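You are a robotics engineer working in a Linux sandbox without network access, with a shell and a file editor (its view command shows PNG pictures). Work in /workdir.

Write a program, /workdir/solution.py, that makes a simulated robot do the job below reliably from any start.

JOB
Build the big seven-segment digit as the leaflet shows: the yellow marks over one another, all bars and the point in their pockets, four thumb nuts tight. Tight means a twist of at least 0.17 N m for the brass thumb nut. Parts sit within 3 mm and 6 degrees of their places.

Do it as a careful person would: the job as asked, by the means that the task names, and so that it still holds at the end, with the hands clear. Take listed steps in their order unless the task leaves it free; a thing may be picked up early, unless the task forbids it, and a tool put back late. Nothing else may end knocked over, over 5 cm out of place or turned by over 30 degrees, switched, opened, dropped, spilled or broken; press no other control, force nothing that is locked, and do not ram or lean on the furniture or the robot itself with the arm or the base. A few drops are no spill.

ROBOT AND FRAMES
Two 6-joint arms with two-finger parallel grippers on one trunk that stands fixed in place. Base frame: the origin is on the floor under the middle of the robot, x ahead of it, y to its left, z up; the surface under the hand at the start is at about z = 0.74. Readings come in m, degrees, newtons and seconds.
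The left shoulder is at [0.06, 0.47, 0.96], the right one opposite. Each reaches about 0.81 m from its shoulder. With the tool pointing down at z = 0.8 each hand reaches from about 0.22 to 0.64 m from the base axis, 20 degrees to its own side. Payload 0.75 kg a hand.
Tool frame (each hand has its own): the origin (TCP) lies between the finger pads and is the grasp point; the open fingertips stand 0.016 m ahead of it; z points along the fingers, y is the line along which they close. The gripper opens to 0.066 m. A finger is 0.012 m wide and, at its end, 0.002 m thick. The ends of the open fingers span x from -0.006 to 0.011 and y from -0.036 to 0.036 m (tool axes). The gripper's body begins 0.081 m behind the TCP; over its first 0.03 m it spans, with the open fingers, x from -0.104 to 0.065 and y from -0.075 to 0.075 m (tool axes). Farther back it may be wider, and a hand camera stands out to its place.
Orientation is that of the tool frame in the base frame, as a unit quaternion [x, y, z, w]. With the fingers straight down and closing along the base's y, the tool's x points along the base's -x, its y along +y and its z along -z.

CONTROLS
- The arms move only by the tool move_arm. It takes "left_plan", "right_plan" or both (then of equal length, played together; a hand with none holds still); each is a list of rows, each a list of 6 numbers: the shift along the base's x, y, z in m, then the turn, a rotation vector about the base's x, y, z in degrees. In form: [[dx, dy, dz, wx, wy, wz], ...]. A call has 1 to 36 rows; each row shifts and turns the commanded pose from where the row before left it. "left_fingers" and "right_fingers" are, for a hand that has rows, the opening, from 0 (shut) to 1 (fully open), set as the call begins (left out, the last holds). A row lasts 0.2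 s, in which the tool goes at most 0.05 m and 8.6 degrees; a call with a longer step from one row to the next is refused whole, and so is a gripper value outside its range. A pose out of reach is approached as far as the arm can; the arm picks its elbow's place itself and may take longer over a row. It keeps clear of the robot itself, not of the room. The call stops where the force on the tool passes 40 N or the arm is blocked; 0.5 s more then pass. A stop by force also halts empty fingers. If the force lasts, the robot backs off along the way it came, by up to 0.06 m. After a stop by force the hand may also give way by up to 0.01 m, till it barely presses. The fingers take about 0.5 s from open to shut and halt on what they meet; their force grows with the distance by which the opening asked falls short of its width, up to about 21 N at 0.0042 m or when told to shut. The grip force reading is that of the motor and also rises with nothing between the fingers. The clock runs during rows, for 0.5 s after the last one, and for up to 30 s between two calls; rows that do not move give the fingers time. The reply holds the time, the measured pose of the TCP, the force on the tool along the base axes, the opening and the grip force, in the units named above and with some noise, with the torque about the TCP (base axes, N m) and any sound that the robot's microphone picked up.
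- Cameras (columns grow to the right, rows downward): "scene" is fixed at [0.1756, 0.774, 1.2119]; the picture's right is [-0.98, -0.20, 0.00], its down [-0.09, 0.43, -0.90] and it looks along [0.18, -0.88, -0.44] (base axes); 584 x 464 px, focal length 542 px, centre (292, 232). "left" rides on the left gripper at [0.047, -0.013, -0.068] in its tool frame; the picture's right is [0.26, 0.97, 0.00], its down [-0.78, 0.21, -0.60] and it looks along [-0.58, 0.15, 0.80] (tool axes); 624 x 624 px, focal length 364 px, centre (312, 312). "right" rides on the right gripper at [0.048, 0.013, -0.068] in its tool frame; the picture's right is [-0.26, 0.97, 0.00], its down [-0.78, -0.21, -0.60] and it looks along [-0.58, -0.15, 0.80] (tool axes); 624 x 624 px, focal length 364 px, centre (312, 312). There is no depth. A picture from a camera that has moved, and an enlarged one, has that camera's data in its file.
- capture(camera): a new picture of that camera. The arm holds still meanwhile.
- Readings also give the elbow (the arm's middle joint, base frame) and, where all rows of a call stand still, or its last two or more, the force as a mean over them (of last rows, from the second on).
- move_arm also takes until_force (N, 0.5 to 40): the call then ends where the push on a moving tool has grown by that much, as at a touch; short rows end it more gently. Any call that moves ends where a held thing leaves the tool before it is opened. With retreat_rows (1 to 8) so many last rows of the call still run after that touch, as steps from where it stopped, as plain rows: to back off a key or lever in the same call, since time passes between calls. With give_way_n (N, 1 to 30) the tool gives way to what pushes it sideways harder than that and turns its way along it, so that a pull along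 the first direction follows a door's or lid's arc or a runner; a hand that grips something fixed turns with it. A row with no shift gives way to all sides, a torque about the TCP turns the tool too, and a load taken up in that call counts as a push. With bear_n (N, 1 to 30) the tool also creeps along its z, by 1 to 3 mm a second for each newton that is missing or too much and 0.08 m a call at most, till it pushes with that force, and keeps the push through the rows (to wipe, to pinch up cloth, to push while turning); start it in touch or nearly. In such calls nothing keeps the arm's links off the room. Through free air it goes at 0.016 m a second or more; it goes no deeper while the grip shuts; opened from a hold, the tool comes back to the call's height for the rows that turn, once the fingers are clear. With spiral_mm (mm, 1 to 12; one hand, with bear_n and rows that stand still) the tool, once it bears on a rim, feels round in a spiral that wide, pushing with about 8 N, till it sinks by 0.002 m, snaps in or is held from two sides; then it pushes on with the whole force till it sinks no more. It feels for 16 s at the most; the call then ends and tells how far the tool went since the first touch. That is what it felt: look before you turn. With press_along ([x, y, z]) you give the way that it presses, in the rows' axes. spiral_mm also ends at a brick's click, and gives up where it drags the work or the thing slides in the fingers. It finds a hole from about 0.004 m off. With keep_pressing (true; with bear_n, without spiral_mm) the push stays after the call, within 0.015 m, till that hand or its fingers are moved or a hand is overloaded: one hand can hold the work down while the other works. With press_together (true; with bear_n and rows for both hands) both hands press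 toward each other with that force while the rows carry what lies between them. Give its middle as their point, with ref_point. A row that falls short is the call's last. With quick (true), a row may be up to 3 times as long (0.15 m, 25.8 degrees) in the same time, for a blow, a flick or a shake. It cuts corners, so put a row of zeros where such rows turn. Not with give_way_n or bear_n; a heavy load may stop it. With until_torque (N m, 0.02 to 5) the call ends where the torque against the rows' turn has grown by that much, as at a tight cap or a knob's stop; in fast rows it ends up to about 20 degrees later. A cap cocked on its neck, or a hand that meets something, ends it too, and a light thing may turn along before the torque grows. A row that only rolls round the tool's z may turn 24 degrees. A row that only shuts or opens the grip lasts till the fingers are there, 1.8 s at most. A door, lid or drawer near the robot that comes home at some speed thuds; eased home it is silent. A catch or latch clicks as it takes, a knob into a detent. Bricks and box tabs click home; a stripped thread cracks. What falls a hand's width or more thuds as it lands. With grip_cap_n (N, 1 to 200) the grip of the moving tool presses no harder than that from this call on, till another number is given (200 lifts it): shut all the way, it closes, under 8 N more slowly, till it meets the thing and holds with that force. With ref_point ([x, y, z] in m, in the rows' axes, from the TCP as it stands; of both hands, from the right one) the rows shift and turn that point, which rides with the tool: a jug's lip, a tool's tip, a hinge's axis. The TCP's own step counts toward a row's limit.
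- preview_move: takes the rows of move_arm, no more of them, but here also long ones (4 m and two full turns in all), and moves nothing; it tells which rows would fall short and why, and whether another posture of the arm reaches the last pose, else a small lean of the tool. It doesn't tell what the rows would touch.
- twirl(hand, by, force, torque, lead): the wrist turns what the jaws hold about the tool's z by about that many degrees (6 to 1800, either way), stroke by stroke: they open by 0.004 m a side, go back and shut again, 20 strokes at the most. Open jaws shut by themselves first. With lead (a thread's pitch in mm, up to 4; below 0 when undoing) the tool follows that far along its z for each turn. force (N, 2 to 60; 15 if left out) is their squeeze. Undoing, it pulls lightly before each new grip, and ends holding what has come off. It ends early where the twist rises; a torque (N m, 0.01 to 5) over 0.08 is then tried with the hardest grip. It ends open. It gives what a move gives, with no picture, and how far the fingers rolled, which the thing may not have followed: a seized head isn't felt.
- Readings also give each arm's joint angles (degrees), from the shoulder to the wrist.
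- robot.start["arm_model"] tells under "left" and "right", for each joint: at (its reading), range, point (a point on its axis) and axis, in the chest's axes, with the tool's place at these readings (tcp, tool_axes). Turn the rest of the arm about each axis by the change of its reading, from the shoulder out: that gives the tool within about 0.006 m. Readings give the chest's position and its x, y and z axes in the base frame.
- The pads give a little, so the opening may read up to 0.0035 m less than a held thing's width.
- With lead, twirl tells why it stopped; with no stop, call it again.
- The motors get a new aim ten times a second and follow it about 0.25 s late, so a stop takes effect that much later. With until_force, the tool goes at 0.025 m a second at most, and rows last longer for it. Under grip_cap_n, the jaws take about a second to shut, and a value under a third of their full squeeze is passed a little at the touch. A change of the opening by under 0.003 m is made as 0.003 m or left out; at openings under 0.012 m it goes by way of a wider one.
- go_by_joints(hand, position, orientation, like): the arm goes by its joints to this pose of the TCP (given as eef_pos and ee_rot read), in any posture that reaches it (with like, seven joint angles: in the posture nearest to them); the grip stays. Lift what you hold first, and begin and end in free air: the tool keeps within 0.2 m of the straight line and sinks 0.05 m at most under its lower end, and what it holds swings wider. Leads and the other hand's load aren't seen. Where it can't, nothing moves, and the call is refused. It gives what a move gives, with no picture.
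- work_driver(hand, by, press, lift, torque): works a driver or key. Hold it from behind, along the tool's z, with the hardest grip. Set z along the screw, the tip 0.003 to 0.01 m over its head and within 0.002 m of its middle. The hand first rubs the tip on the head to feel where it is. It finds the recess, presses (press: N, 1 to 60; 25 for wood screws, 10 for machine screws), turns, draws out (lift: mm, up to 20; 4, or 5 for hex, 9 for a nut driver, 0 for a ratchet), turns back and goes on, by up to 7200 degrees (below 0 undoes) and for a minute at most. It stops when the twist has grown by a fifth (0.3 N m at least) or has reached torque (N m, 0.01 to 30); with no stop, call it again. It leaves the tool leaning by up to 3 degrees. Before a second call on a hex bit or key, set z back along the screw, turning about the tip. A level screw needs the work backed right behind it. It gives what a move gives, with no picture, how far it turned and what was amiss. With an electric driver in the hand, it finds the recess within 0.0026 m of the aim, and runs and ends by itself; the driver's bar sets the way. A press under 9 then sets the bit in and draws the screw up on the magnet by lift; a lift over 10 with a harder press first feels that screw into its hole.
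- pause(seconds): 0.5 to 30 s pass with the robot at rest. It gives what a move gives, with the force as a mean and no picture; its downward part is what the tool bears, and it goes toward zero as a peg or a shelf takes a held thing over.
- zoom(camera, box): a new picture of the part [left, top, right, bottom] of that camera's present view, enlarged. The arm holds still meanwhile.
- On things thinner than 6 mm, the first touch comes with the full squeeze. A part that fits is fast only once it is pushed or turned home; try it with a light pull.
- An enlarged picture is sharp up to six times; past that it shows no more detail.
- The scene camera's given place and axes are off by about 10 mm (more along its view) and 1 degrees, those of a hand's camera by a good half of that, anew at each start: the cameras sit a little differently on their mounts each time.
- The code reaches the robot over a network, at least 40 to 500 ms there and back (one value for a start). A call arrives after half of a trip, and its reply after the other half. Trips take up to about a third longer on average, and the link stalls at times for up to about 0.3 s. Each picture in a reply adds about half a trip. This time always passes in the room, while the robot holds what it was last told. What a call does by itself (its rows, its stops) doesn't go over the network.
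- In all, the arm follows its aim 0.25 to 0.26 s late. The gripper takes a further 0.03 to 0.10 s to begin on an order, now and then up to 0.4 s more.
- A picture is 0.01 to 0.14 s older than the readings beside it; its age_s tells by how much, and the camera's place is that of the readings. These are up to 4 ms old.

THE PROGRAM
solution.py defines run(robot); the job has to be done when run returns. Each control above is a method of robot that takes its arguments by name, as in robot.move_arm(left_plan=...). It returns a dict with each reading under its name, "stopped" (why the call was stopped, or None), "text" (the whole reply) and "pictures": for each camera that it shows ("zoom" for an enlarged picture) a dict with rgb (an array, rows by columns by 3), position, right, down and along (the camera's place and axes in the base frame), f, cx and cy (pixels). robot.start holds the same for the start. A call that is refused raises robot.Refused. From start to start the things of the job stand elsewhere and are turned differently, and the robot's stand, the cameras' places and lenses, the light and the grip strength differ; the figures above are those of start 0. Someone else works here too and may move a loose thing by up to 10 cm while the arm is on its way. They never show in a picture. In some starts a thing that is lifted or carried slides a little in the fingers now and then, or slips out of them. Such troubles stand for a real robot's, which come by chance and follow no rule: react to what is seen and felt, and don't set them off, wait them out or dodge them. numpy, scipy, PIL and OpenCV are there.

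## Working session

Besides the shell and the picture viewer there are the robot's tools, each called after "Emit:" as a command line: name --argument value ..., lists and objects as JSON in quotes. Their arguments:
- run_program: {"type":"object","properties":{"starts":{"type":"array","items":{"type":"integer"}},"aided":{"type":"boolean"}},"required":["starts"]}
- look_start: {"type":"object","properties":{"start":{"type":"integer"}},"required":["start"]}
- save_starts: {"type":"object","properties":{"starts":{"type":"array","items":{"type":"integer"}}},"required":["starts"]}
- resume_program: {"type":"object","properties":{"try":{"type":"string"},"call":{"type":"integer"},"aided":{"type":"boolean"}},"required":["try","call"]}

Start 0 reads:
time: 0.0
left_eef_pos: [0.2841, 0.0536, 1.0439]
left_ee_rot: [0.003, 1.0, 0.011, -0.005]
left_force: [0.0, 0.1, 1.2]
left_torque: [0.01, 0.0, 0.0]
left_gripper_width: 0.0659
left_grasp_force: 0.0
left_joint angles: [61.7, 24.8, 0.0, 58.3, 0.0, 98.3, 61.4]
left_elbow: [0.1449, 0.312, 1.207]
right_eef_pos: [0.3484, -0.2309, 1.0567]
right_ee_rot: [-0.002, 1.0, -0.006, -0.007]
right_force: [-0.7, 0.0, 0.6]
right_torque: [0.04, -0.01, -0.03]
right_gripper_width: 0.0659
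right_grasp_force: 0.4
right_joint angles: [39.7, 3.6, 0.0, 86.2, 0.0, 91.3, 39.4]
right_elbow: [0.1209, -0.4201, 1.256]
chest position: [-0.0001, 0.0, 0.9602]
chest axes: [[1.0, 0.0004, 0.0], [-0.0004, 1.0, 0.0], [0.0, 0.0, 1.0]]
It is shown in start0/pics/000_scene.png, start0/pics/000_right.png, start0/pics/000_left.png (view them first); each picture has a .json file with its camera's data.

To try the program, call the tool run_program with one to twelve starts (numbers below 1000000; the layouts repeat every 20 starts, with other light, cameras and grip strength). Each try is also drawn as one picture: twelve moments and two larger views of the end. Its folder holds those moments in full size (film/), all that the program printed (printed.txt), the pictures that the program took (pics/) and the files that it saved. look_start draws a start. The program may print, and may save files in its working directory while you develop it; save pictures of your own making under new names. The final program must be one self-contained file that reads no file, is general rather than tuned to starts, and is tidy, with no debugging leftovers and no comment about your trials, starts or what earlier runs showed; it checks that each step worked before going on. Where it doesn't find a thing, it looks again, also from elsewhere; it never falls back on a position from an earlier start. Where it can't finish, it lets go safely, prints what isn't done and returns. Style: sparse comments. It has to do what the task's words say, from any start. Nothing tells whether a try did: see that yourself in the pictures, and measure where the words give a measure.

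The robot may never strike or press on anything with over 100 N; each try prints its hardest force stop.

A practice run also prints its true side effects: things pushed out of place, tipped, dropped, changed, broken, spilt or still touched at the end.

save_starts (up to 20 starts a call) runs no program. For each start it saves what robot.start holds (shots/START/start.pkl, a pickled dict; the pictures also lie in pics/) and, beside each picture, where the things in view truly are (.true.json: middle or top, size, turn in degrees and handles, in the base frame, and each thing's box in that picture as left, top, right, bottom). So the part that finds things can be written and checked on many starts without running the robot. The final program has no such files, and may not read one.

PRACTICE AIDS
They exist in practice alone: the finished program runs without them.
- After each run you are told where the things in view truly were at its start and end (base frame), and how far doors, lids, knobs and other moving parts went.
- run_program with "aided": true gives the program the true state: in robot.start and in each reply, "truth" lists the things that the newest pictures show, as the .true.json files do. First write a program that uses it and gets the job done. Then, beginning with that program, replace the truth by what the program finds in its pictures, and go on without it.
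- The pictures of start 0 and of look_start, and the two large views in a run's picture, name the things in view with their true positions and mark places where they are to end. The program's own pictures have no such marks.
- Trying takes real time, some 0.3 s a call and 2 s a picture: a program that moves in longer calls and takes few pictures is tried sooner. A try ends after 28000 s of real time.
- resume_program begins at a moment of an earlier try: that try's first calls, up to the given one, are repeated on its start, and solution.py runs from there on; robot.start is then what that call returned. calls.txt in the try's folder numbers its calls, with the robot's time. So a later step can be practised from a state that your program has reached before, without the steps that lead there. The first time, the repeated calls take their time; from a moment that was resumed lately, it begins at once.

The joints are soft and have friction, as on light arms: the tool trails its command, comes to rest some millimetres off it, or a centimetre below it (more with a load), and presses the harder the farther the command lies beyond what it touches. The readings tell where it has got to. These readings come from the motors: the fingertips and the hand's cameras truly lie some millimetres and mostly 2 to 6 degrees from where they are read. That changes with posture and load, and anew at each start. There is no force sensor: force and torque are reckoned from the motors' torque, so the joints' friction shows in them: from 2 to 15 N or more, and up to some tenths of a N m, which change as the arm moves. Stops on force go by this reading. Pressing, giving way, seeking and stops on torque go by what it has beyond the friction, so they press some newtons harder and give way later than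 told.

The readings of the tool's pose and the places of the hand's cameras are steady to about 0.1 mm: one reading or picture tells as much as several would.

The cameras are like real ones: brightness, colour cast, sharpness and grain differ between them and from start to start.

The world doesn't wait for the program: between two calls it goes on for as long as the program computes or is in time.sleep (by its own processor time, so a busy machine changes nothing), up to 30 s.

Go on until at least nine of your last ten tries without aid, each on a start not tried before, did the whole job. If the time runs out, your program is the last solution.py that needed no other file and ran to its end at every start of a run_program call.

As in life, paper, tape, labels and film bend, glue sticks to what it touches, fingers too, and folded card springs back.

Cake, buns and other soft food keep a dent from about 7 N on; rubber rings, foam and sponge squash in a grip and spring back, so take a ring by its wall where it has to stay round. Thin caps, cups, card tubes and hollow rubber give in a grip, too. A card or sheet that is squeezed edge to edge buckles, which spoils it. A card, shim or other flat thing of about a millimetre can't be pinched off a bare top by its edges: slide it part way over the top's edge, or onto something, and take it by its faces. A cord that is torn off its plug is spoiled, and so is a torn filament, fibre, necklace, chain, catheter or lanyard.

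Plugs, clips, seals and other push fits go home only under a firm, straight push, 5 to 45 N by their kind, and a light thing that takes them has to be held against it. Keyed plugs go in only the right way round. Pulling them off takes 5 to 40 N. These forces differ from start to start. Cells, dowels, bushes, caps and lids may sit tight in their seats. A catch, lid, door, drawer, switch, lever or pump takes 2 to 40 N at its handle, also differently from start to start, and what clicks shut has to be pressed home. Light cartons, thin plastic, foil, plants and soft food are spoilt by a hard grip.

```bash
cd /workdir; ls -laR . | head -50; cat start0/pics/*.json; nproc; free -g; python3 -c "import numpy, scipy, cv2, PIL; print(numpy.__version__, scipy.__version__, cv2.__version__, PIL.__version__)"; python3 --version
```

```text
.:
total 16
drwxr-xr-x  4 agent agent 4096 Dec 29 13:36 .
drwxr-xr-x 22 root  root  4096 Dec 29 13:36 ..
drwxr-xr-x  2 agent agent 4096 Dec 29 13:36 pics
drwxr-xr-x  3 agent agent 4096 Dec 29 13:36 start0

./pics:
total 8
drwxr-xr-x 2 agent agent 4096 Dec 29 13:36 .
drwxr-xr-x 4 agent agent 4096 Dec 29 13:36 ..

./start0:
total 12
drwxr-xr-x 3 agent agent 4096 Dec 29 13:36 .
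drwxr-xr-x 4 agent agent 4096 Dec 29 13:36 ..
drwxr-xr-x 2 agent agent 4096 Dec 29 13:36 pics

./start0/pics:
total 1392
drwxr-xr-x 2 agent agent   4096 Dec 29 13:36 .
drwxr-xr-x 3 agent agent   4096 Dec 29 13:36 ..
-rw-r--r-- 1 agent agent    197 Jan  1  1970 000_left.json
-rw-r--r-- 1 agent agent 517858 Jan  1  1970 000_left.png
-rw-r--r-- 1 agent agent    199 Jan  1  1970 000_right.json
-rw-r--r-- 1 agent agent 455369 Jan  1  1970 000_right.png
-rw-r--r-- 1 agent agent    197 Jan  1  1970 000_scene.json
-rw-r--r-- 1 agent agent 424637 Jan  1  1970 000_scene.png
{"position": [0.237, 0.0396, 1.1119], "right": [-0.2518, 0.9675, 0.0232], "down": [0.7831, 0.1896, 0.5921], "along": [0.5685, 0.1673, -0.8055], "f": 364.5, "cx": 312.0, "cy": 312.0, "age_s": 0.027}{"position": [0.3016, -0.2173, 1.1247], "right": [0.252, 0.9676, -0.0149], "down": [0.7852, -0.1954, 0.5876], "along": [0.5656, -0.1598, -0.809], "f": 364.5, "cx": 312.0, "cy": 312.0, "age_s": 0.032}{"position": [0.1756, 0.774, 1.2119], "right": [-0.9793, -0.2026, 0.0], "down": [-0.0888, 0.429, -0.8989], "along": [0.1821, -0.8803, -0.4381], "f": 542.1, "cx": 292.0, "cy": 232.0, "age_s": 0.034}2
               total        used        free      shared  buff/cache   available
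Mem:               3           0           3           0           0           3
Swap:              0           0           0
2.3.5 1.16.1 4.12.0 12.3.0
Python 3.13.15
```

View /workdir/start0/pics/000_scene.png

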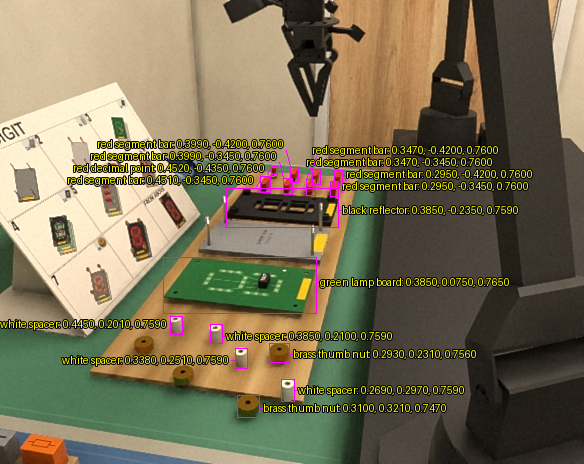

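View /workdir/start0/pics/000_right.png

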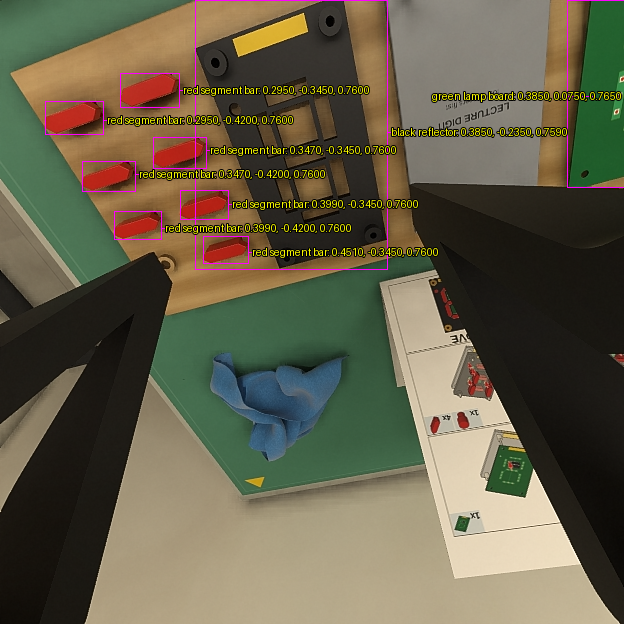

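View /workdir/start0/pics/000_left.png

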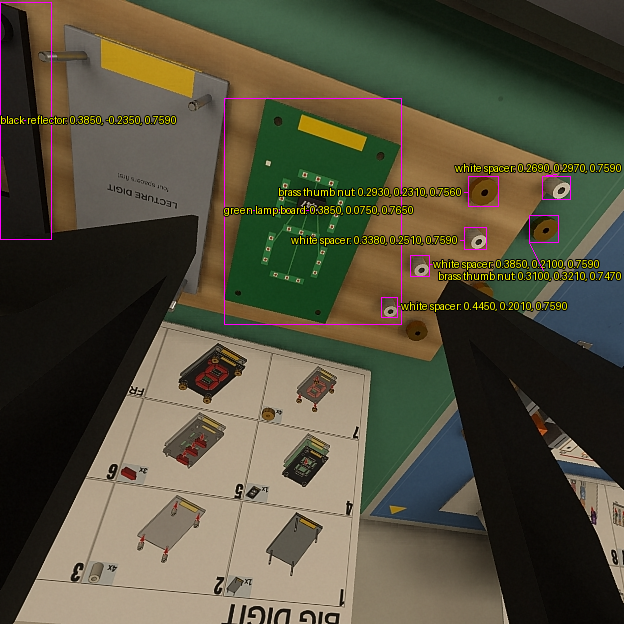

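Emit:
save_starts --starts '[0,1,2,3,4,5,6,7,8,9,10,11,12,13,14,15,16,17,18,19]'

```text
shots/0: start.pkl, pics/000_scene.true.json, pics/000_right.true.json, pics/000_left.true.json
shots/1: start.pkl, pics/000_scene.true.json, pics/000_right.true.json, pics/000_left.true.json
shots/2: start.pkl, pics/000_scene.true.json, pics/000_right.true.json, pics/000_left.true.json
shots/3: start.pkl, pics/000_scene.true.json, pics/000_right.true.json, pics/000_left.true.json
shots/4: start.pkl, pics/000_scene.true.json, pics/000_right.true.json, pics/000_left.true.json
shots/5: start.pkl, pics/000_scene.true.json, pics/000_right.true.json, pics/000_left.true.json
shots/6: start.pkl, pics/000_scene.true.json, pics/000_right.true.json, pics/000_left.true.json
shots/7: start.pkl, pics/000_scene.true.json, pics/000_right.true.json, pics/000_left.true.json
shots/8: start.pkl, pics/000_scene.true.json, pics/000_right.true.json, pics/000_left.true.json
shots/9: start.pkl, pics/000_scene.true.json, pics/000_right.true.json, pics/000_left.true.json
shots/10: start.pkl, pics/000_scene.true.json, pics/000_right.true.json, pics/000_left.true.json
shots/11: start.pkl, pics/000_scene.true.json, pics/000_right.true.json, pics/000_left.true.json
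shots/12: start.pkl, pics/000_scene.true.json, pics/000_right.true.json, pics/000_left.true.json
shots/13: start.pkl, pics/000_scene.true.json, pics/000_right.true.json, pics/000_left.true.json
shots/14: start.pkl, pics/000_scene.true.json, pics/000_right.true.json, pics/000_left.true.json
shots/15: start.pkl, pics/000_scene.true.json, pics/000_right.true.json, pics/000_left.true.json
shots/16: start.pkl, pics/000_scene.true.json, pics/000_right.true.json, pics/000_left.true.json
shots/17: start.pkl, pics/000_scene.true.json, pics/000_right.true.json, pics/000_left.true.json
shots/18: start.pkl, pics/000_scene.true.json, pics/000_right.true.json, pics/000_left.true.json
shots/19: start.pkl, pics/000_scene.true.json, pics/000_right.true.json, pics/000_left.true.json
```

Emit:
look_start --start 1

```text
time: 0.0
left_eef_pos: [0.3533, 0.2231, 1.0128]
left_ee_rot: [0.001, 1.0, 0.007, -0.008]
left_force: [0.1, 0.9, -0.2]
left_torque: [0.01, -0.02, -0.01]
left_gripper_width: 0.066
left_grasp_force: 0.0
left_joint angles: [40.1, 5.9, 0.0, 91.6, 0.0, 83.6, 39.9]
left_elbow: [0.1291, 0.4119, 1.2518]
right_eef_pos: [0.2842, -0.045, 1.0356]
right_ee_rot: [-0.004, 1.0, -0.01, -0.005]
right_force: [-0.2, -0.1, -0.5]
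right_torque: [0.04, -0.03, -0.02]
right_gripper_width: 0.066
right_grasp_force: 0.1
right_joint angles: [62.2, 26.4, 0.0, 57.3, 0.0, 97.6, 61.8]
right_elbow: [0.1469, -0.3051, 1.2018]
chest position: [0.0, -0.0002, 0.9599]
chest axes: [[1.0, 0.0004, 0.0], [-0.0004, 1.0, 0.0], [0.0, 0.0, 1.0]]
pictures: runs/002_start1/pics/000_scene.png, runs/002_start1/pics/000_right.png, runs/002_start1/pics/000_left.png
```

```bash
cd /workdir; ls -R shots/0; for c in scene left right; do cat shots/0/pics/000_$c.true.json; echo; done; python3 -c "
import pickle
d=pickle.load(open('shots/0/start.pkl','rb'))
for k,v in d.items():
    if k=='pictures':
        for c,p in v.items(): print(c,{a:(b if a!='rgb' else b.shape) for a,b in p.items()})
    else: print(k,v)
"
```

```text
shots/0:
pics
start.pkl

shots/0/pics:
000_left.json
000_left.png
000_left.true.json
000_right.json
000_right.png
000_right.true.json
000_scene.json
000_scene.png
000_scene.true.json
{"time_s": 0.0, "things": [{"name": "green lamp board", "centre": [0.385, 0.075, 0.765], "size": [0.124, 0.212, 0.015], "yaw": -90.0, "tilt": 0, "foot_top_z": [0.757, 0.772], "box": [163, 257, 316, 313]}, {"name": "black reflector", "centre": [0.385, -0.235, 0.759], "size": [0.124, 0.212, 0.02], "yaw": -90.0, "tilt": 0, "foot_top_z": [0.749, 0.769], "box": [226, 188, 338, 227]}, {"name": "red decimal point", "centre": [0.452, -0.435, 0.76], "size": [0.014, 0.014, 0.022], "yaw": 37.0, "tilt": 0, "foot_top_z": [0.749, 0.771], "box": [271, 166, 277, 174]}, {"name": "red segment bar", "centre": [0.295, -0.345, 0.76], "size": [0.052, 0.014, 0.022], "yaw": -90.0, "tilt": 0, "foot_top_z": [0.749, 0.771], "box": [330, 181, 338, 196]}, {"name": "red segment bar", "centre": [0.295, -0.42, 0.76], "size": [0.052, 0.014, 0.022], "yaw": -90.0, "tilt":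 0, "foot_top_z": [0.749, 0.771], "box": [334, 170, 342, 185]}, {"name": "red segment bar", "centre": [0.347, -0.345, 0.76], "size": [0.052, 0.014, 0.022], "yaw": -90.0, "tilt": 0, "foot_top_z": [0.749, 0.771], "box": [306, 179, 315, 195]}, {"name": "red segment bar", "centre": [0.347, -0.42, 0.76], "size": [0.052, 0.014, 0.022], "yaw": -90.0, "tilt": 0, "foot_top_z": [0.749, 0.771], "box": [312, 169, 320, 184]}, {"name": "red segment bar", "centre": [0.399, -0.345, 0.76], "size": [0.052, 0.014, 0.022], "yaw": -90.0, "tilt": 0, "foot_top_z": [0.749, 0.771], "box": [283, 178, 292, 194]}, {"name": "red segment bar", "centre": [0.399, -0.42, 0.76], "size": [0.052, 0.014, 0.022], "yaw": -90.0, "tilt": 0, "foot_top_z": [0.749, 0.771], "box": [290, 167, 298, 182]}, {"name": "red segment bar", "centre": [0.451, -0.345, 0.76], "size": [0.052, 0.014, 0.022], "yaw": -90.0, "tilt": 0, "foot_top_z": [0.749, 0.771], "box": [260, 176, 270, 192]}, {"name": "white spacer", "centre": [0.385, 0.21, 0.759], "size": [0.015, 0.015, 0.02], "yaw": -107.0, "tilt": 0, "foot_top_z": [0.749, 0.769], "box": [210, 324, 222, 343]}, {"name": "white spacer", "centre": [0.445, 0.201, 0.759], "size": [0.015, 0.015, 0.02], "yaw": 56.0, "tilt": 0, "foot_top_z": [0.749, 0.769], "box": [170, 316, 182, 334]}, {"name": "white spacer", "centre": [0.338, 0.251, 0.759], "size": [0.015, 0.015, 0.02], "yaw": -104.0, "tilt": 0, "foot_top_z": [0.749, 0.769], "box": [235, 348, 247, 368]}, {"name": "white spacer", "centre": [0.269, 0.297, 0.759], "size": [0.015, 0.015, 0.02], "yaw": -108.0, "tilt": 0, "foot_top_z": [0.749, 0.769], "box": [281, 379, 294, 401]}, {"name": "brass thumb nut", "centre": [0.293, 0.231, 0.756], "size": [0.025, 0.025, 0.015], "yaw": 104.0, "tilt": 0, "foot_top_z": [0.749, 0.764], "box": [269, 343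, 289, 362]}, {"name": "brass thumb nut", "centre": [0.31, 0.321, 0.747], "size": [0.025, 0.025, 0.015], "yaw": -73.0, "tilt": 0, "foot_top_z": [0.74, 0.755], "box": [237, 395, 259, 417]}]}
{"time_s": 0.0, "things": [{"name": "green lamp board", "centre": [0.385, 0.075, 0.765], "size": [0.124, 0.212, 0.015], "yaw": -90.0, "tilt": 0, "foot_top_z": [0.757, 0.772], "box": [224, 98, 401, 324]}, {"name": "black reflector", "centre": [0.385, -0.235, 0.759], "size": [0.124, 0.212, 0.02], "yaw": -90.0, "tilt": 0, "foot_top_z": [0.749, 0.769], "box": [0, 2, 51, 239]}, {"name": "red decimal point", "centre": [0.452, -0.435, 0.76], "size": [0.014, 0.014, 0.022], "yaw": 37.0, "tilt": 0, "foot_top_z": [0.749, 0.771]}, {"name": "red segment bar", "centre": [0.295, -0.345, 0.76], "size": [0.052, 0.014, 0.022], "yaw": -90.0, "tilt": 0, "foot_top_z": [0.749, 0.771]}, {"name": "red segment bar", "centre": [0.295, -0.42, 0.76], "size": [0.052, 0.014, 0.022], "yaw": -90.0, "tilt": 0, "foot_top_z": [0.749, 0.771]}, {"name": "red segment bar", "centre": [0.347, -0.345, 0.76], "size": [0.052, 0.014, 0.022], "yaw": -90.0, "tilt": 0, "foot_top_z": [0.749, 0.771]}, {"name": "red segment bar", "centre": [0.347, -0.42, 0.76], "size": [0.052, 0.014, 0.022], "yaw": -90.0, "tilt": 0, "foot_top_z": [0.749, 0.771]}, {"name": "red segment bar", "centre": [0.399, -0.345, 0.76], "size": [0.052, 0.014, 0.022], "yaw": -90.0, "tilt": 0, "foot_top_z": [0.749, 0.771]}, {"name": "red segment bar", "centre": [0.399, -0.42, 0.76], "size": [0.052, 0.014, 0.022], "yaw": -90.0, "tilt": 0, "foot_top_z": [0.749, 0.771]}, {"name": "red segment bar", "centre": [0.451, -0.345, 0.76], "size": [0.052, 0.014, 0.022], "yaw": -90.0, "tilt": 0, "foot_top_z": [0.749, 0.771]}, {"name": "white spacer", "centre": [0.385, 0.21, 0.759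], "size": [0.015, 0.015, 0.02], "yaw": -107.0, "tilt": 0, "foot_top_z": [0.749, 0.769], "box": [410, 255, 429, 276]}, {"name": "white spacer", "centre": [0.445, 0.201, 0.759], "size": [0.015, 0.015, 0.02], "yaw": 56.0, "tilt": 0, "foot_top_z": [0.749, 0.769], "box": [381, 297, 397, 317]}, {"name": "white spacer", "centre": [0.338, 0.251, 0.759], "size": [0.015, 0.015, 0.02], "yaw": -104.0, "tilt": 0, "foot_top_z": [0.749, 0.769], "box": [464, 227, 486, 249]}, {"name": "white spacer", "centre": [0.269, 0.297, 0.759], "size": [0.015, 0.015, 0.02], "yaw": -108.0, "tilt": 0, "foot_top_z": [0.749, 0.769], "box": [542, 176, 570, 199]}, {"name": "brass thumb nut", "centre": [0.293, 0.231, 0.756], "size": [0.025, 0.025, 0.015], "yaw": 104.0, "tilt": 0, "foot_top_z": [0.749, 0.764], "box": [468, 176, 498, 206]}, {"name": "brass thumb nut", "centre": [0.31, 0.321, 0.747], "size": [0.025, 0.025, 0.015], "yaw": -73.0, "tilt": 0, "foot_top_z": [0.74, 0.755], "box": [529, 215, 558, 242]}]}
{"time_s": 0.0, "things": [{"name": "green lamp board", "centre": [0.385, 0.075, 0.765], "size": [0.124, 0.212, 0.015], "yaw": -90.0, "tilt": 0, "foot_top_z": [0.757, 0.772], "box": [567, 0, 624, 187]}, {"name": "black reflector", "centre": [0.385, -0.235, 0.759], "size": [0.124, 0.212, 0.02], "yaw": -90.0, "tilt": 0, "foot_top_z": [0.749, 0.769], "box": [195, 0, 387, 269]}, {"name": "red decimal point", "centre": [0.452, -0.435, 0.76], "size": [0.014, 0.014, 0.022], "yaw": 37.0, "tilt": 0, "foot_top_z": [0.749, 0.771]}, {"name": "red segment bar", "centre": [0.295, -0.345, 0.76], "size": [0.052, 0.014, 0.022], "yaw": -90.0, "tilt": 0, "foot_top_z": [0.749, 0.771], "box": [120, 73, 179, 107]}, {"name": "red segment bar", "centre": [0.295, -0.42, 0.76], "size": [0.052, 0.014, 0.022], "yaw": -90.0, "tilt":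 0, "foot_top_z": [0.749, 0.771], "box": [45, 101, 103, 134]}, {"name": "red segment bar", "centre": [0.347, -0.345, 0.76], "size": [0.052, 0.014, 0.022], "yaw": -90.0, "tilt": 0, "foot_top_z": [0.749, 0.771], "box": [153, 137, 206, 168]}, {"name": "red segment bar", "centre": [0.347, -0.42, 0.76], "size": [0.052, 0.014, 0.022], "yaw": -90.0, "tilt": 0, "foot_top_z": [0.749, 0.771], "box": [82, 161, 135, 191]}, {"name": "red segment bar", "centre": [0.399, -0.345, 0.76], "size": [0.052, 0.014, 0.022], "yaw": -90.0, "tilt": 0, "foot_top_z": [0.749, 0.771], "box": [180, 190, 228, 219]}, {"name": "red segment bar", "centre": [0.399, -0.42, 0.76], "size": [0.052, 0.014, 0.022], "yaw": -90.0, "tilt": 0, "foot_top_z": [0.749, 0.771], "box": [114, 211, 161, 239]}, {"name": "red segment bar", "centre": [0.451, -0.345, 0.76], "size": [0.052, 0.014, 0.022], "yaw": -90.0, "tilt": 0, "foot_top_z": [0.749, 0.771], "box": [203, 236, 248, 263]}, {"name": "white spacer", "centre": [0.385, 0.21, 0.759], "size": [0.015, 0.015, 0.02], "yaw": -107.0, "tilt": 0, "foot_top_z": [0.749, 0.769]}, {"name": "white spacer", "centre": [0.445, 0.201, 0.759], "size": [0.015, 0.015, 0.02], "yaw": 56.0, "tilt": 0, "foot_top_z": [0.749, 0.769]}, {"name": "white spacer", "centre": [0.338, 0.251, 0.759], "size": [0.015, 0.015, 0.02], "yaw": -104.0, "tilt": 0, "foot_top_z": [0.749, 0.769]}, {"name": "white spacer", "centre": [0.269, 0.297, 0.759], "size": [0.015, 0.015, 0.02], "yaw": -108.0, "tilt": 0, "foot_top_z": [0.749, 0.769]}, {"name": "brass thumb nut", "centre": [0.293, 0.231, 0.756], "size": [0.025, 0.025, 0.015], "yaw": 104.0, "tilt": 0, "foot_top_z": [0.749, 0.764]}, {"name": "brass thumb nut", "centre": [0.31, 0.321, 0.747], "size": [0.025, 0.025, 0.015], "yaw": -73.0, "tilt": 0, "foot_top_z": [0.74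, 0.755]}]}
stopped None
text time: 0.0
left_eef_pos: [0.2841, 0.0536, 1.0439]
left_ee_rot: [0.003, 1.0, 0.011, -0.005]
left_force: [0.0, 0.1, 1.2]
left_torque: [0.01, 0.0, 0.0]
left_gripper_width: 0.0659
left_grasp_force: 0.0
left_joint angles: [61.7, 24.8, 0.0, 58.3, 0.0, 98.3, 61.4]
left_elbow: [0.1449, 0.312, 1.207]
right_eef_pos: [0.3484, -0.2309, 1.0567]
right_ee_rot: [-0.002, 1.0, -0.006, -0.007]
right_force: [-0.7, 0.0, 0.6]
right_torque: [0.04, -0.01, -0.03]
right_gripper_width: 0.0659
right_grasp_force: 0.4
right_joint angles: [39.7, 3.6, 0.0, 86.2, 0.0, 91.3, 39.4]
right_elbow: [0.1209, -0.4201, 1.256]
chest position: [-0.0001, 0.0, 0.9602]
chest axes: [[1.0, 0.0004, 0.0], [-0.0004, 1.0, 0.0], [0.0, 0.0, 1.0]]
time 0.0
left_eef_pos [0.2841, 0.0536, 1.0439]
left_ee_rot [0.003, 1.0, 0.011, -0.005]
left_force [0.0, 0.1, 1.2]
left_torque [0.01, 0.0, 0.0]
left_gripper_width 0.0659
left_grasp_force 0.0
left_joint angles [61.7, 24.8, 0.0, 58.3, 0.0, 98.3, 61.4]
left_elbow [0.1449, 0.312, 1.207]
right_eef_pos [0.3484, -0.2309, 1.0567]
right_ee_rot [-0.002, 1.0, -0.006, -0.007]
right_force [-0.7, 0.0, 0.6]
right_torque [0.04, -0.01, -0.03]
right_gripper_width 0.0659
right_grasp_force 0.4
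right_joint angles [39.7, 3.6, 0.0, 86.2, 0.0, 91.3, 39.4]
right_elbow [0.1209, -0.4201, 1.256]
chest position [-0.0001, 0.0, 0.9602]
chest axes [[1.0, 0.0004, 0.0], [-0.0004, 1.0, 0.0], [0.0, 0.0, 1.0]]
scene {'position': array([0.1756, 0.774 , 1.2119]), 'right': array([-0.9793, -0.2026,  0.    ]), 'down': array([-0.0888,  0.429 , -0.8989]), 'along': array([ 0.1821, -0.8803, -0.4381]), 'f': 542.1, 'cx': 292.0, 'cy': 232.0, 'age_s': 0.034, 'rgb': (464, 584, 3)}
right {'position': array([ 0.3016, -0.2173,  1.1247]), 'right': array([ 0.252 ,  0.9676, -0.0149]), 'down': array([ 0.7852, -0.1954,  0.5876]), 'along': array([ 0.5656, -0.1598, -0.809 ]), 'f': 364.5, 'cx': 312.0, 'cy': 312.0, 'age_s': 0.032, 'rgb': (624, 624, 3)}
left {'position': array([0.237 , 0.0396, 1.1119]), 'right': array([-0.2518,  0.9675,  0.0232]), 'down': array([0.7831, 0.1896, 0.5921]), 'along': array([ 0.5685,  0.1673, -0.8055]), 'f': 364.5, 'cx': 312.0, 'cy': 312.0, 'age_s': 0.027, 'rgb': (624, 624, 3)}
arm_model {'left': {'at': [61.73, 24.79, 0.0, 58.28, 0.04, 98.28, 61.39], 'range': [[-175.0, 175.0], [-104.0, 70.0], [0.0, 0.0], [2.0, 178.0], [-175.0, 175.0], [-105.0, 126.0], [-175.0, 175.0]], 'point': [[0.06, 0.47, -0.0481], [0.06, 0.47, 0.0], [0.06, 0.47, 0.0], [0.1452, 0.3116, 0.2474], [0.2392, 0.1367, 0.2715], [0.2862, 0.0493, 0.2836], [0.285, 0.0514, 0.1789]], 'axis': [[0.0, 0.0, -1.0], [0.8808, 0.4736, 0.0], [0.0, 0.0, 0.0], [0.8808, 0.4736, 0.0], [-0.4701, 0.8743, -0.1207], [0.8808, 0.4735, -0.0007], [0.0118, -0.0205, 0.9997]], 'slides': [False, False, False, False, False, False, False], 'tcp': [0.2839, 0.0534, 0.0839], 'tool_axes': [[-0.9999, 0.0052, 0.0111], [0.0054, 0.9998, 0.0204], [-0.011, 0.0205, -0.9997]]}, 'right': {'at': [39.65, 3.65, 0.0, 86.23, 0.01, 91.26, 39.44], 'range': [[-175.0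, 175.0], [-104.0, 70.0], [0.0, 0.0], [2.0, 178.0], [-175.0, 175.0], [-105.0, 126.0], [-175.0, 175.0]], 'point': [[0.06, -0.47, -0.048], [0.06, -0.47, 0.0], [0.06, -0.47, 0.0], [0.1205, -0.4199, 0.2956], [0.2744, -0.2923, 0.296], [0.3514, -0.2284, 0.2962], [0.3498, -0.2298, 0.1915]], 'axis': [[0.0, 0.0, 1.0], [-0.6381, 0.7699, 0.0], [0.0, 0.0, 0.0], [-0.6381, 0.7699, 0.0], [0.7699, 0.6381, 0.0021], [-0.6381, 0.7699, 0.0003], [-0.0154, -0.0124, -0.9998]], 'slides': [False, False, False, False, False, False, False], 'tcp': [0.3484, -0.2309, 0.0965], 'tool_axes': [[-0.9999, -0.0028, 0.0146], [-0.003, 0.9999, -0.0124], [-0.0146, -0.0124, -0.9998]]}}
```

View /workdir/runs/002_start1/pics/000_scene.png

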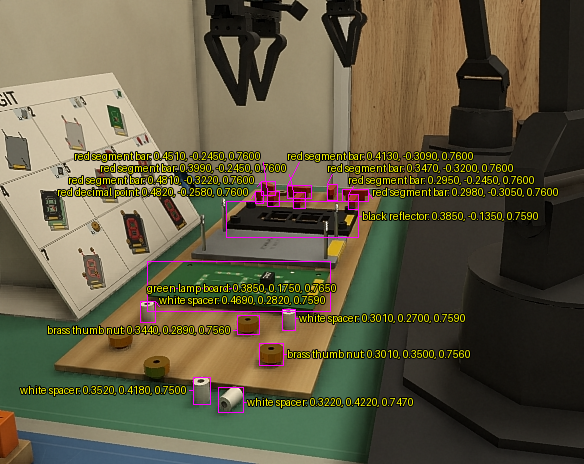

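View /workdir/runs/002_start1/pics/000_right.png

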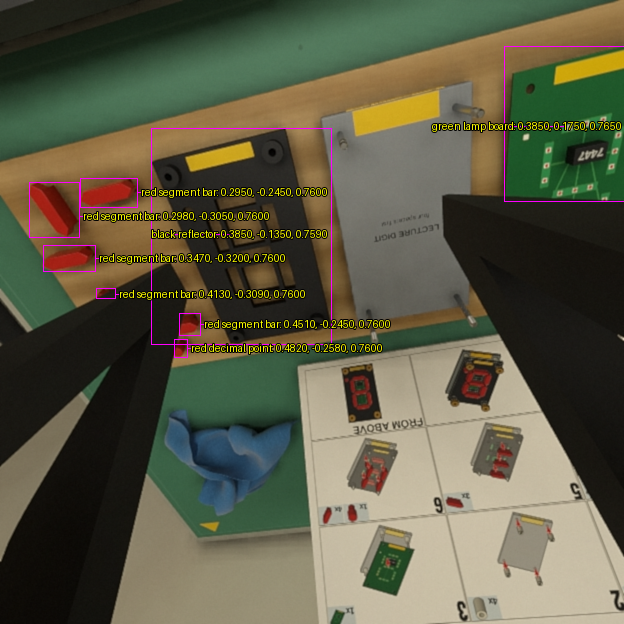

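View /workdir/runs/002_start1/pics/000_left.png

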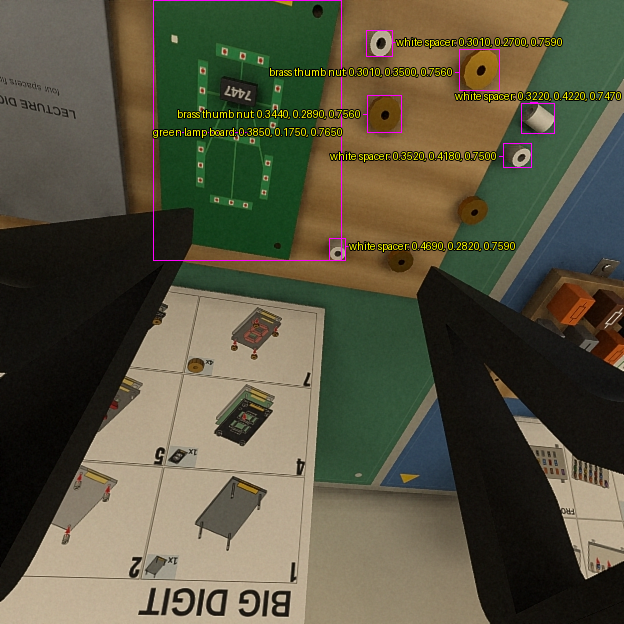

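```bash
cd /workdir; mkdir -p dev view; cat > dev/sheet.py <<'E'
import pickle, numpy as np, cv2
from PIL import Image
for g in range(5):
    rows=[]
    for s in range(g*4,g*4+4):
        d=pickle.load(open(f'shots/{s}/start.pkl','rb'))
        ims=[]
        for c in ['right','left','scene']:
            im=d['pictures'][c]['rgb']
            h=470
            im=cv2.resize(im,(int(im.shape[1]*h/im.shape[0]),h),interpolation=cv2.INTER_AREA)
            cv2.putText(im,f'{s} {c}',(5,20),0,0.7,(255,255,0),2)
            ims.append(im)
        rows.append(np.hstack(ims))
    w=max(r.shape[1] for r in rows)
    rows=[np.pad(r,((0,0),(0,w-r.shape[1]),(0,0))) for r in rows]
    Image.fromarray(np.vstack(rows)).save(f'view/sheet{g}.jpg',quality=90)
E
python3 dev/sheet.py
python3 - <<'E'
import json
for s in range(20):
    t=json.load(open(f'/workdir/shots/{s}/pics/000_scene.true.json'))['things']
    print('start',s,len(t))
    by={}
    for x in t:
        by.setdefault(x['name'],[]).append(x)
    for n,l in by.items():
        print('   ',n,' '.join(f"({x['centre'][0]:.3f},{x['centre'][1]:.3f},{x['centre'][2]:.3f} y{x['yaw']:.0f}"+(f" T{x['tilt']}" if x['tilt'] else '')+")" for x in l))
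E
```

```text
start 0 16
    green lamp board (0.385,0.075,0.765 y-90)
    black reflector (0.385,-0.235,0.759 y-90)
    red decimal point (0.452,-0.435,0.760 y37)
    red segment bar (0.295,-0.345,0.760 y-90) (0.295,-0.420,0.760 y-90) (0.347,-0.345,0.760 y-90) (0.347,-0.420,0.760 y-90) (0.399,-0.345,0.760 y-90) (0.399,-0.420,0.760 y-90) (0.451,-0.345,0.760 y-90)
    white spacer (0.385,0.210,0.759 y-107) (0.445,0.201,0.759 y56) (0.338,0.251,0.759 y-104) (0.269,0.297,0.759 y-108)
    brass thumb nut (0.293,0.231,0.756 y104) (0.310,0.321,0.747 y-73)
start 1 16
    green lamp board (0.385,0.175,0.765 y-90)
    black reflector (0.385,-0.135,0.759 y-90)
    red decimal point (0.482,-0.258,0.760 y-120)
    red segment bar (0.295,-0.245,0.760 y-90) (0.298,-0.305,0.760 y-175) (0.481,-0.322,0.760 y130) (0.347,-0.320,0.760 y-90) (0.399,-0.245,0.760 y-90) (0.413,-0.309,0.760 y-6) (0.451,-0.245,0.760 y-90)
    white spacer (0.301,0.270,0.759 y46) (0.322,0.422,0.747 y164 T90) (0.352,0.418,0.750 y82) (0.469,0.282,0.759 y90)
    brass thumb nut (0.301,0.350,0.756 y90) (0.344,0.289,0.756 y-95)
start 2 16
    green lamp board (0.385,0.075,0.765 y-90)
    black reflector (0.385,-0.235,0.759 y-90)
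    red decimal point (0.478,-0.373,0.760 y87)
    red segment bar (0.295,-0.345,0.760 y-90) (0.295,-0.420,0.760 y-90) (0.347,-0.345,0.760 y-90) (0.347,-0.420,0.760 y-90) (0.399,-0.345,0.760 y-90) (0.482,-0.431,0.760 y-140) (0.451,-0.345,0.760 y-90)
    white spacer (0.341,0.250,0.759 y137) (0.374,0.169,0.759 y19) (0.342,0.203,0.759 y-98) (0.476,0.318,0.747 y-177 T90)
    brass thumb nut (0.281,0.242,0.756 y-95) (0.354,0.308,0.752 y155 T55)
start 3 16
    green lamp board (0.485,0.125,0.765 y-90)
    black reflector (0.485,-0.185,0.759 y-90)
    red decimal point (0.573,-0.393,0.760 y62)
    red segment bar (0.395,-0.295,0.760 y-90) (0.398,-0.383,0.760 y-54) (0.447,-0.295,0.760 y-90) (0.442,-0.384,0.760 y-87) (0.499,-0.295,0.760 y-90) (0.499,-0.370,0.760 y-90) (0.567,-0.300,0.760 y-74)
    white spacer (0.491,0.252,0.759 y-47) (0.447,0.278,0.759 y3) (0.403,0.337,0.759 y-86) (0.572,0.280,0.759 y-56)
    brass thumb nut (0.449,0.342,0.756 y27) (0.549,0.358,0.751 y147 T52)
start 4 16
    green lamp board (0.404,0.122,0.764 y92 T7)
    black reflector (0.485,-0.185,0.759 y-90)
    red decimal point (0.551,-0.370,0.760 y90)
    red segment bar (0.395,-0.295,0.760 y-90) (0.395,-0.370,0.760 y-90) (0.447,-0.295,0.760 y-90) (0.449,-0.384,0.760 y127) (0.499,-0.295,0.760 y-90) (0.499,-0.370,0.760 y-90) (0.550,-0.326,0.760 y-179)
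    white spacer (0.401,0.232,0.759 y90) (0.456,0.374,0.750 y0) (0.517,0.370,0.747 y180 T90) (0.569,0.232,0.759 y90)
    brass thumb nut (0.407,0.349,0.756 y136) (0.514,0.311,0.756 y-29)
start 5 16
    green lamp board (0.435,0.025,0.765 y-90)
    black reflector (0.435,-0.285,0.759 y-90)
    red decimal point (0.531,-0.414,0.760 y67)
    red segment bar (0.345,-0.395,0.760 y-90) (0.344,-0.486,0.760 y-115) (0.397,-0.395,0.760 y-90) (0.397,-0.470,0.760 y-90) (0.449,-0.395,0.760 y-90) (0.449,-0.470,0.760 y-90) (0.501,-0.395,0.760 y-90)
    white spacer (0.356,0.237,0.759 y28) (0.451,0.248,0.759 y108) (0.437,0.111,0.759 y-24) (0.326,0.269,0.747 y-13 T90)
    brass thumb nut (0.351,0.152,0.756 y-128) (0.475,0.150,0.756 y-170)
start 6 16
    green lamp board (0.485,0.125,0.765 y-90)
    black reflector (0.485,-0.185,0.759 y-90)
    red decimal point (0.570,-0.296,0.760 y-34)
    red segment bar (0.395,-0.295,0.760 y-90) (0.395,-0.370,0.760 y-90) (0.447,-0.295,0.760 y-90) (0.455,-0.363,0.760 y-81) (0.499,-0.295,0.760 y-90) (0.575,-0.389,0.760 y-126) (0.549,-0.341,0.760 y174)
    white spacer (0.513,0.337,0.759 y-18) (0.529,0.209,0.759 y9) (0.536,0.260,0.759 y46) (0.561,0.227,0.759 y-22)
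    brass thumb nut (0.423,0.298,0.756 y-14) (0.436,0.374,0.747 y-1)
start 7 16
    green lamp board (0.435,0.125,0.765 y-90)
    black reflector (0.435,-0.185,0.759 y-90)
    red decimal point (0.510,-0.349,0.760 y-52)
    red segment bar (0.345,-0.295,0.760 y-90) (0.350,-0.352,0.760 y-179) (0.397,-0.295,0.760 y-90) (0.397,-0.370,0.760 y-90) (0.449,-0.295,0.760 y-90) (0.449,-0.370,0.760 y-90) (0.501,-0.295,0.760 y-90)
    white spacer (0.354,0.371,0.750 y94) (0.425,0.370,0.747 y2 T90) (0.385,0.295,0.759 y-102) (0.516,0.261,0.759 y-82)
    brass thumb nut (0.389,0.216,0.756 y5) (0.502,0.358,0.751 y146 T51)
start 8 16
    green lamp board (0.385,0.125,0.765 y-90)
    black reflector (0.385,-0.185,0.759 y-90)
    red decimal point (0.469,-0.359,0.760 y144)
    red segment bar (0.286,-0.301,0.760 y-146) (0.295,-0.370,0.760 y-90) (0.347,-0.295,0.760 y-90) (0.347,-0.370,0.760 y-90) (0.385,-0.314,0.760 y-71) (0.408,-0.380,0.760 y17) (0.451,-0.295,0.760 y-90)
    white spacer (0.421,0.229,0.759 y106) (0.288,0.209,0.759 y-179) (0.329,0.248,0.759 y-91) (0.462,0.342,0.759 y-82)
    brass thumb nut (0.415,0.374,0.747 y-113) (0.369,0.267,0.756 y39)
start 9 16
    green lamp board (0.435,0.125,0.765 y-90)
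    black reflector (0.435,-0.185,0.759 y-90)
    red decimal point (0.534,-0.388,0.760 y-64)
    red segment bar (0.345,-0.295,0.760 y-90) (0.345,-0.370,0.760 y-90) (0.397,-0.295,0.760 y-90) (0.397,-0.370,0.760 y-90) (0.449,-0.295,0.760 y-90) (0.449,-0.370,0.760 y-90) (0.501,-0.295,0.760 y-90)
    white spacer (0.366,0.368,0.747 y166 T90) (0.450,0.319,0.759 y-109) (0.395,0.303,0.759 y-154) (0.519,0.232,0.759 y90)
    brass thumb nut (0.451,0.271,0.756 y36) (0.347,0.248,0.756 y-71)
start 10 16
    green lamp board (0.510,0.083,0.765 y-84)
    black reflector (0.535,-0.235,0.759 y-90)
    red decimal point (0.634,-0.411,0.760 y12)
    red segment bar (0.445,-0.345,0.760 y-90) (0.445,-0.420,0.760 y-90) (0.497,-0.345,0.760 y-90) (0.497,-0.420,0.760 y-90) (0.549,-0.345,0.760 y-90) (0.549,-0.420,0.760 y-90) (0.628,-0.358,0.760 y18)
    white spacer (0.528,0.264,0.759 y93) (0.518,0.215,0.759 y-173) (0.598,0.208,0.759 y-32) (0.420,0.188,0.759 y147)
    brass thumb nut (0.430,0.298,0.756 y-16) (0.594,0.308,0.751 y-4 T54)
start 11 16
    green lamp board (0.435,0.175,0.765 y-90)
    black reflector (0.435,-0.135,0.759 y-90)
    red decimal point (0.485,-0.241,0.760 y119)
    red segment bar (0.345,-0.245,0.760 y-90) (0.345,-0.320,0.760 y-90) (0.397,-0.245,0.760 y-90) (0.390,-0.335,0.760 y1) (0.449,-0.245,0.760 y-90) (0.449,-0.320,0.760 y-90) (0.534,-0.254,0.760 y-145)
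    white spacer (0.498,0.396,0.759 y91) (0.459,0.415,0.750 y26) (0.393,0.409,0.750 y-162) (0.519,0.282,0.759 y90)
    brass thumb nut (0.342,0.408,0.751 y-59 T61) (0.400,0.291,0.756 y-7)
start 12 16
    green lamp board (0.485,0.075,0.765 y-90)
    black reflector (0.485,-0.235,0.759 y-90)
    red decimal point (0.573,-0.393,0.760 y33)
    red segment bar (0.395,-0.345,0.760 y-90) (0.395,-0.420,0.760 y-90) (0.447,-0.345,0.760 y-90) (0.447,-0.420,0.760 y-90) (0.499,-0.345,0.760 y-90) (0.518,-0.435,0.760 y-25) (0.551,-0.345,0.760 y-90)
    white spacer (0.401,0.182,0.759 y90) (0.498,0.237,0.759 y74) (0.441,0.240,0.759 y-138) (0.332,0.276,0.747 y-90 T90)
    brass thumb nut (0.422,0.295,0.756 y-113) (0.538,0.221,0.756 y-179)
start 13 16
    green lamp board (0.385,0.175,0.765 y-90)
    black reflector (0.385,-0.135,0.759 y-90)
    red decimal point (0.451,-0.320,0.760 y90)
    red segment bar (0.295,-0.245,0.760 y-90) (0.292,-0.332,0.760 y153) (0.347,-0.245,0.760 y-90) (0.347,-0.320,0.760 y-90) (0.399,-0.245,0.760 y-90) (0.414,-0.338,0.760 y-79) (0.451,-0.245,0.760 y-90)
    white spacer (0.417,0.425,0.750 y13) (0.374,0.365,0.759 y43) (0.340,0.260,0.759 y-98) (0.479,0.301,0.759 y113)
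    brass thumb nut (0.305,0.305,0.756 y-18) (0.352,0.417,0.747 y-84)
start 14 16
    green lamp board (0.485,0.125,0.765 y-90)
    black reflector (0.485,-0.185,0.759 y-90)
    red decimal point (0.551,-0.370,0.760 y90)
    red segment bar (0.395,-0.295,0.760 y-90) (0.395,-0.370,0.760 y-90) (0.447,-0.295,0.760 y-90) (0.447,-0.370,0.760 y-90) (0.499,-0.295,0.760 y-90) (0.499,-0.370,0.760 y-90) (0.563,-0.303,0.760 y-59)
    white spacer (0.506,0.249,0.759 y92) (0.548,0.218,0.759 y-37) (0.500,0.360,0.750 y32) (0.572,0.359,0.750 y172)
    brass thumb nut (0.449,0.272,0.756 y-66) (0.419,0.342,0.756 y74)
start 15 16
    green lamp board (0.485,0.075,0.765 y-90)
    black reflector (0.453,-0.225,0.759 y85)
    red segment bar (0.395,-0.345,0.760 y-90) (0.395,-0.420,0.760 y-90) (0.447,-0.345,0.760 y-90) (0.447,-0.420,0.760 y-90) (0.480,-0.346,0.760 y-78) (0.499,-0.420,0.760 y-90) (0.551,-0.345,0.760 y-90)
    white spacer (0.542,0.310,0.750 y2) (0.420,0.160,0.759 y118) (0.492,0.321,0.750 y52) (0.583,0.162,0.759 y20)
    brass thumb nut (0.390,0.265,0.756 y-127) (0.468,0.224,0.756 y-68) (0.520,0.178,0.756 y-91)
start 16 16
    green lamp board (0.435,0.125,0.765 y-90)
    black reflector (0.435,-0.185,0.759 y-90)
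    red decimal point (0.529,-0.384,0.760 y80)
    red segment bar (0.345,-0.295,0.760 y-90) (0.359,-0.362,0.760 y85) (0.397,-0.295,0.760 y-90) (0.397,-0.370,0.760 y-90) (0.449,-0.295,0.760 y-90) (0.449,-0.370,0.760 y-90) (0.501,-0.324,0.760 y-21)
    white spacer (0.398,0.299,0.759 y-164) (0.388,0.257,0.759 y170) (0.498,0.217,0.759 y-122) (0.318,0.308,0.759 y-122)
    brass thumb nut (0.471,0.372,0.747 y153) (0.434,0.300,0.756 y92)
start 17 16
    green lamp board (0.448,0.130,0.765 y92)
    black reflector (0.485,-0.185,0.759 y-90)
    red decimal point (0.578,-0.374,0.760 y-155)
    red segment bar (0.395,-0.295,0.760 y-90) (0.395,-0.370,0.760 y-90) (0.447,-0.295,0.760 y-90) (0.447,-0.370,0.760 y-90) (0.573,-0.285,0.760 y-90) (0.499,-0.370,0.760 y-90) (0.533,-0.296,0.760 y-75)
    white spacer (0.389,0.224,0.759 y-98) (0.443,0.218,0.759 y127) (0.531,0.259,0.759 y63) (0.569,0.232,0.759 y90)
    brass thumb nut (0.388,0.265,0.756 y39) (0.467,0.328,0.756 y-159)
start 18 16
    green lamp board (0.435,0.175,0.765 y-90)
    black reflector (0.435,-0.135,0.759 y-90)
    red decimal point (0.534,-0.285,0.760 y119)
    red segment bar (0.342,-0.287,0.760 y6) (0.341,-0.345,0.760 y151) (0.397,-0.245,0.760 y-90) (0.397,-0.320,0.760 y-90) (0.449,-0.245,0.760 y-90) (0.449,-0.320,0.760 y-90) (0.501,-0.245,0.760 y-90)
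    white spacer (0.441,0.410,0.750 y88) (0.491,0.420,0.750 y30) (0.341,0.365,0.759 y8) (0.519,0.282,0.759 y90)
    brass thumb nut (0.418,0.274,0.756 y-122) (0.394,0.421,0.747 y124)
start 19 16
    green lamp board (0.454,0.084,0.765 y-94)
    black reflector (0.485,-0.235,0.759 y-90)
    red decimal point (0.560,-0.397,0.760 y164)
    red segment bar (0.395,-0.345,0.760 y-90) (0.395,-0.420,0.760 y-90) (0.447,-0.345,0.760 y-90) (0.447,-0.420,0.760 y-90) (0.499,-0.345,0.760 y-90) (0.499,-0.420,0.760 y-90) (0.551,-0.345,0.760 y-90)
    white spacer (0.557,0.320,0.750 y-111) (0.442,0.201,0.759 y170) (0.466,0.324,0.747 y1 T90) (0.569,0.182,0.759 y90)
    brass thumb nut (0.401,0.250,0.756 y90) (0.514,0.229,0.756 y-92)
```

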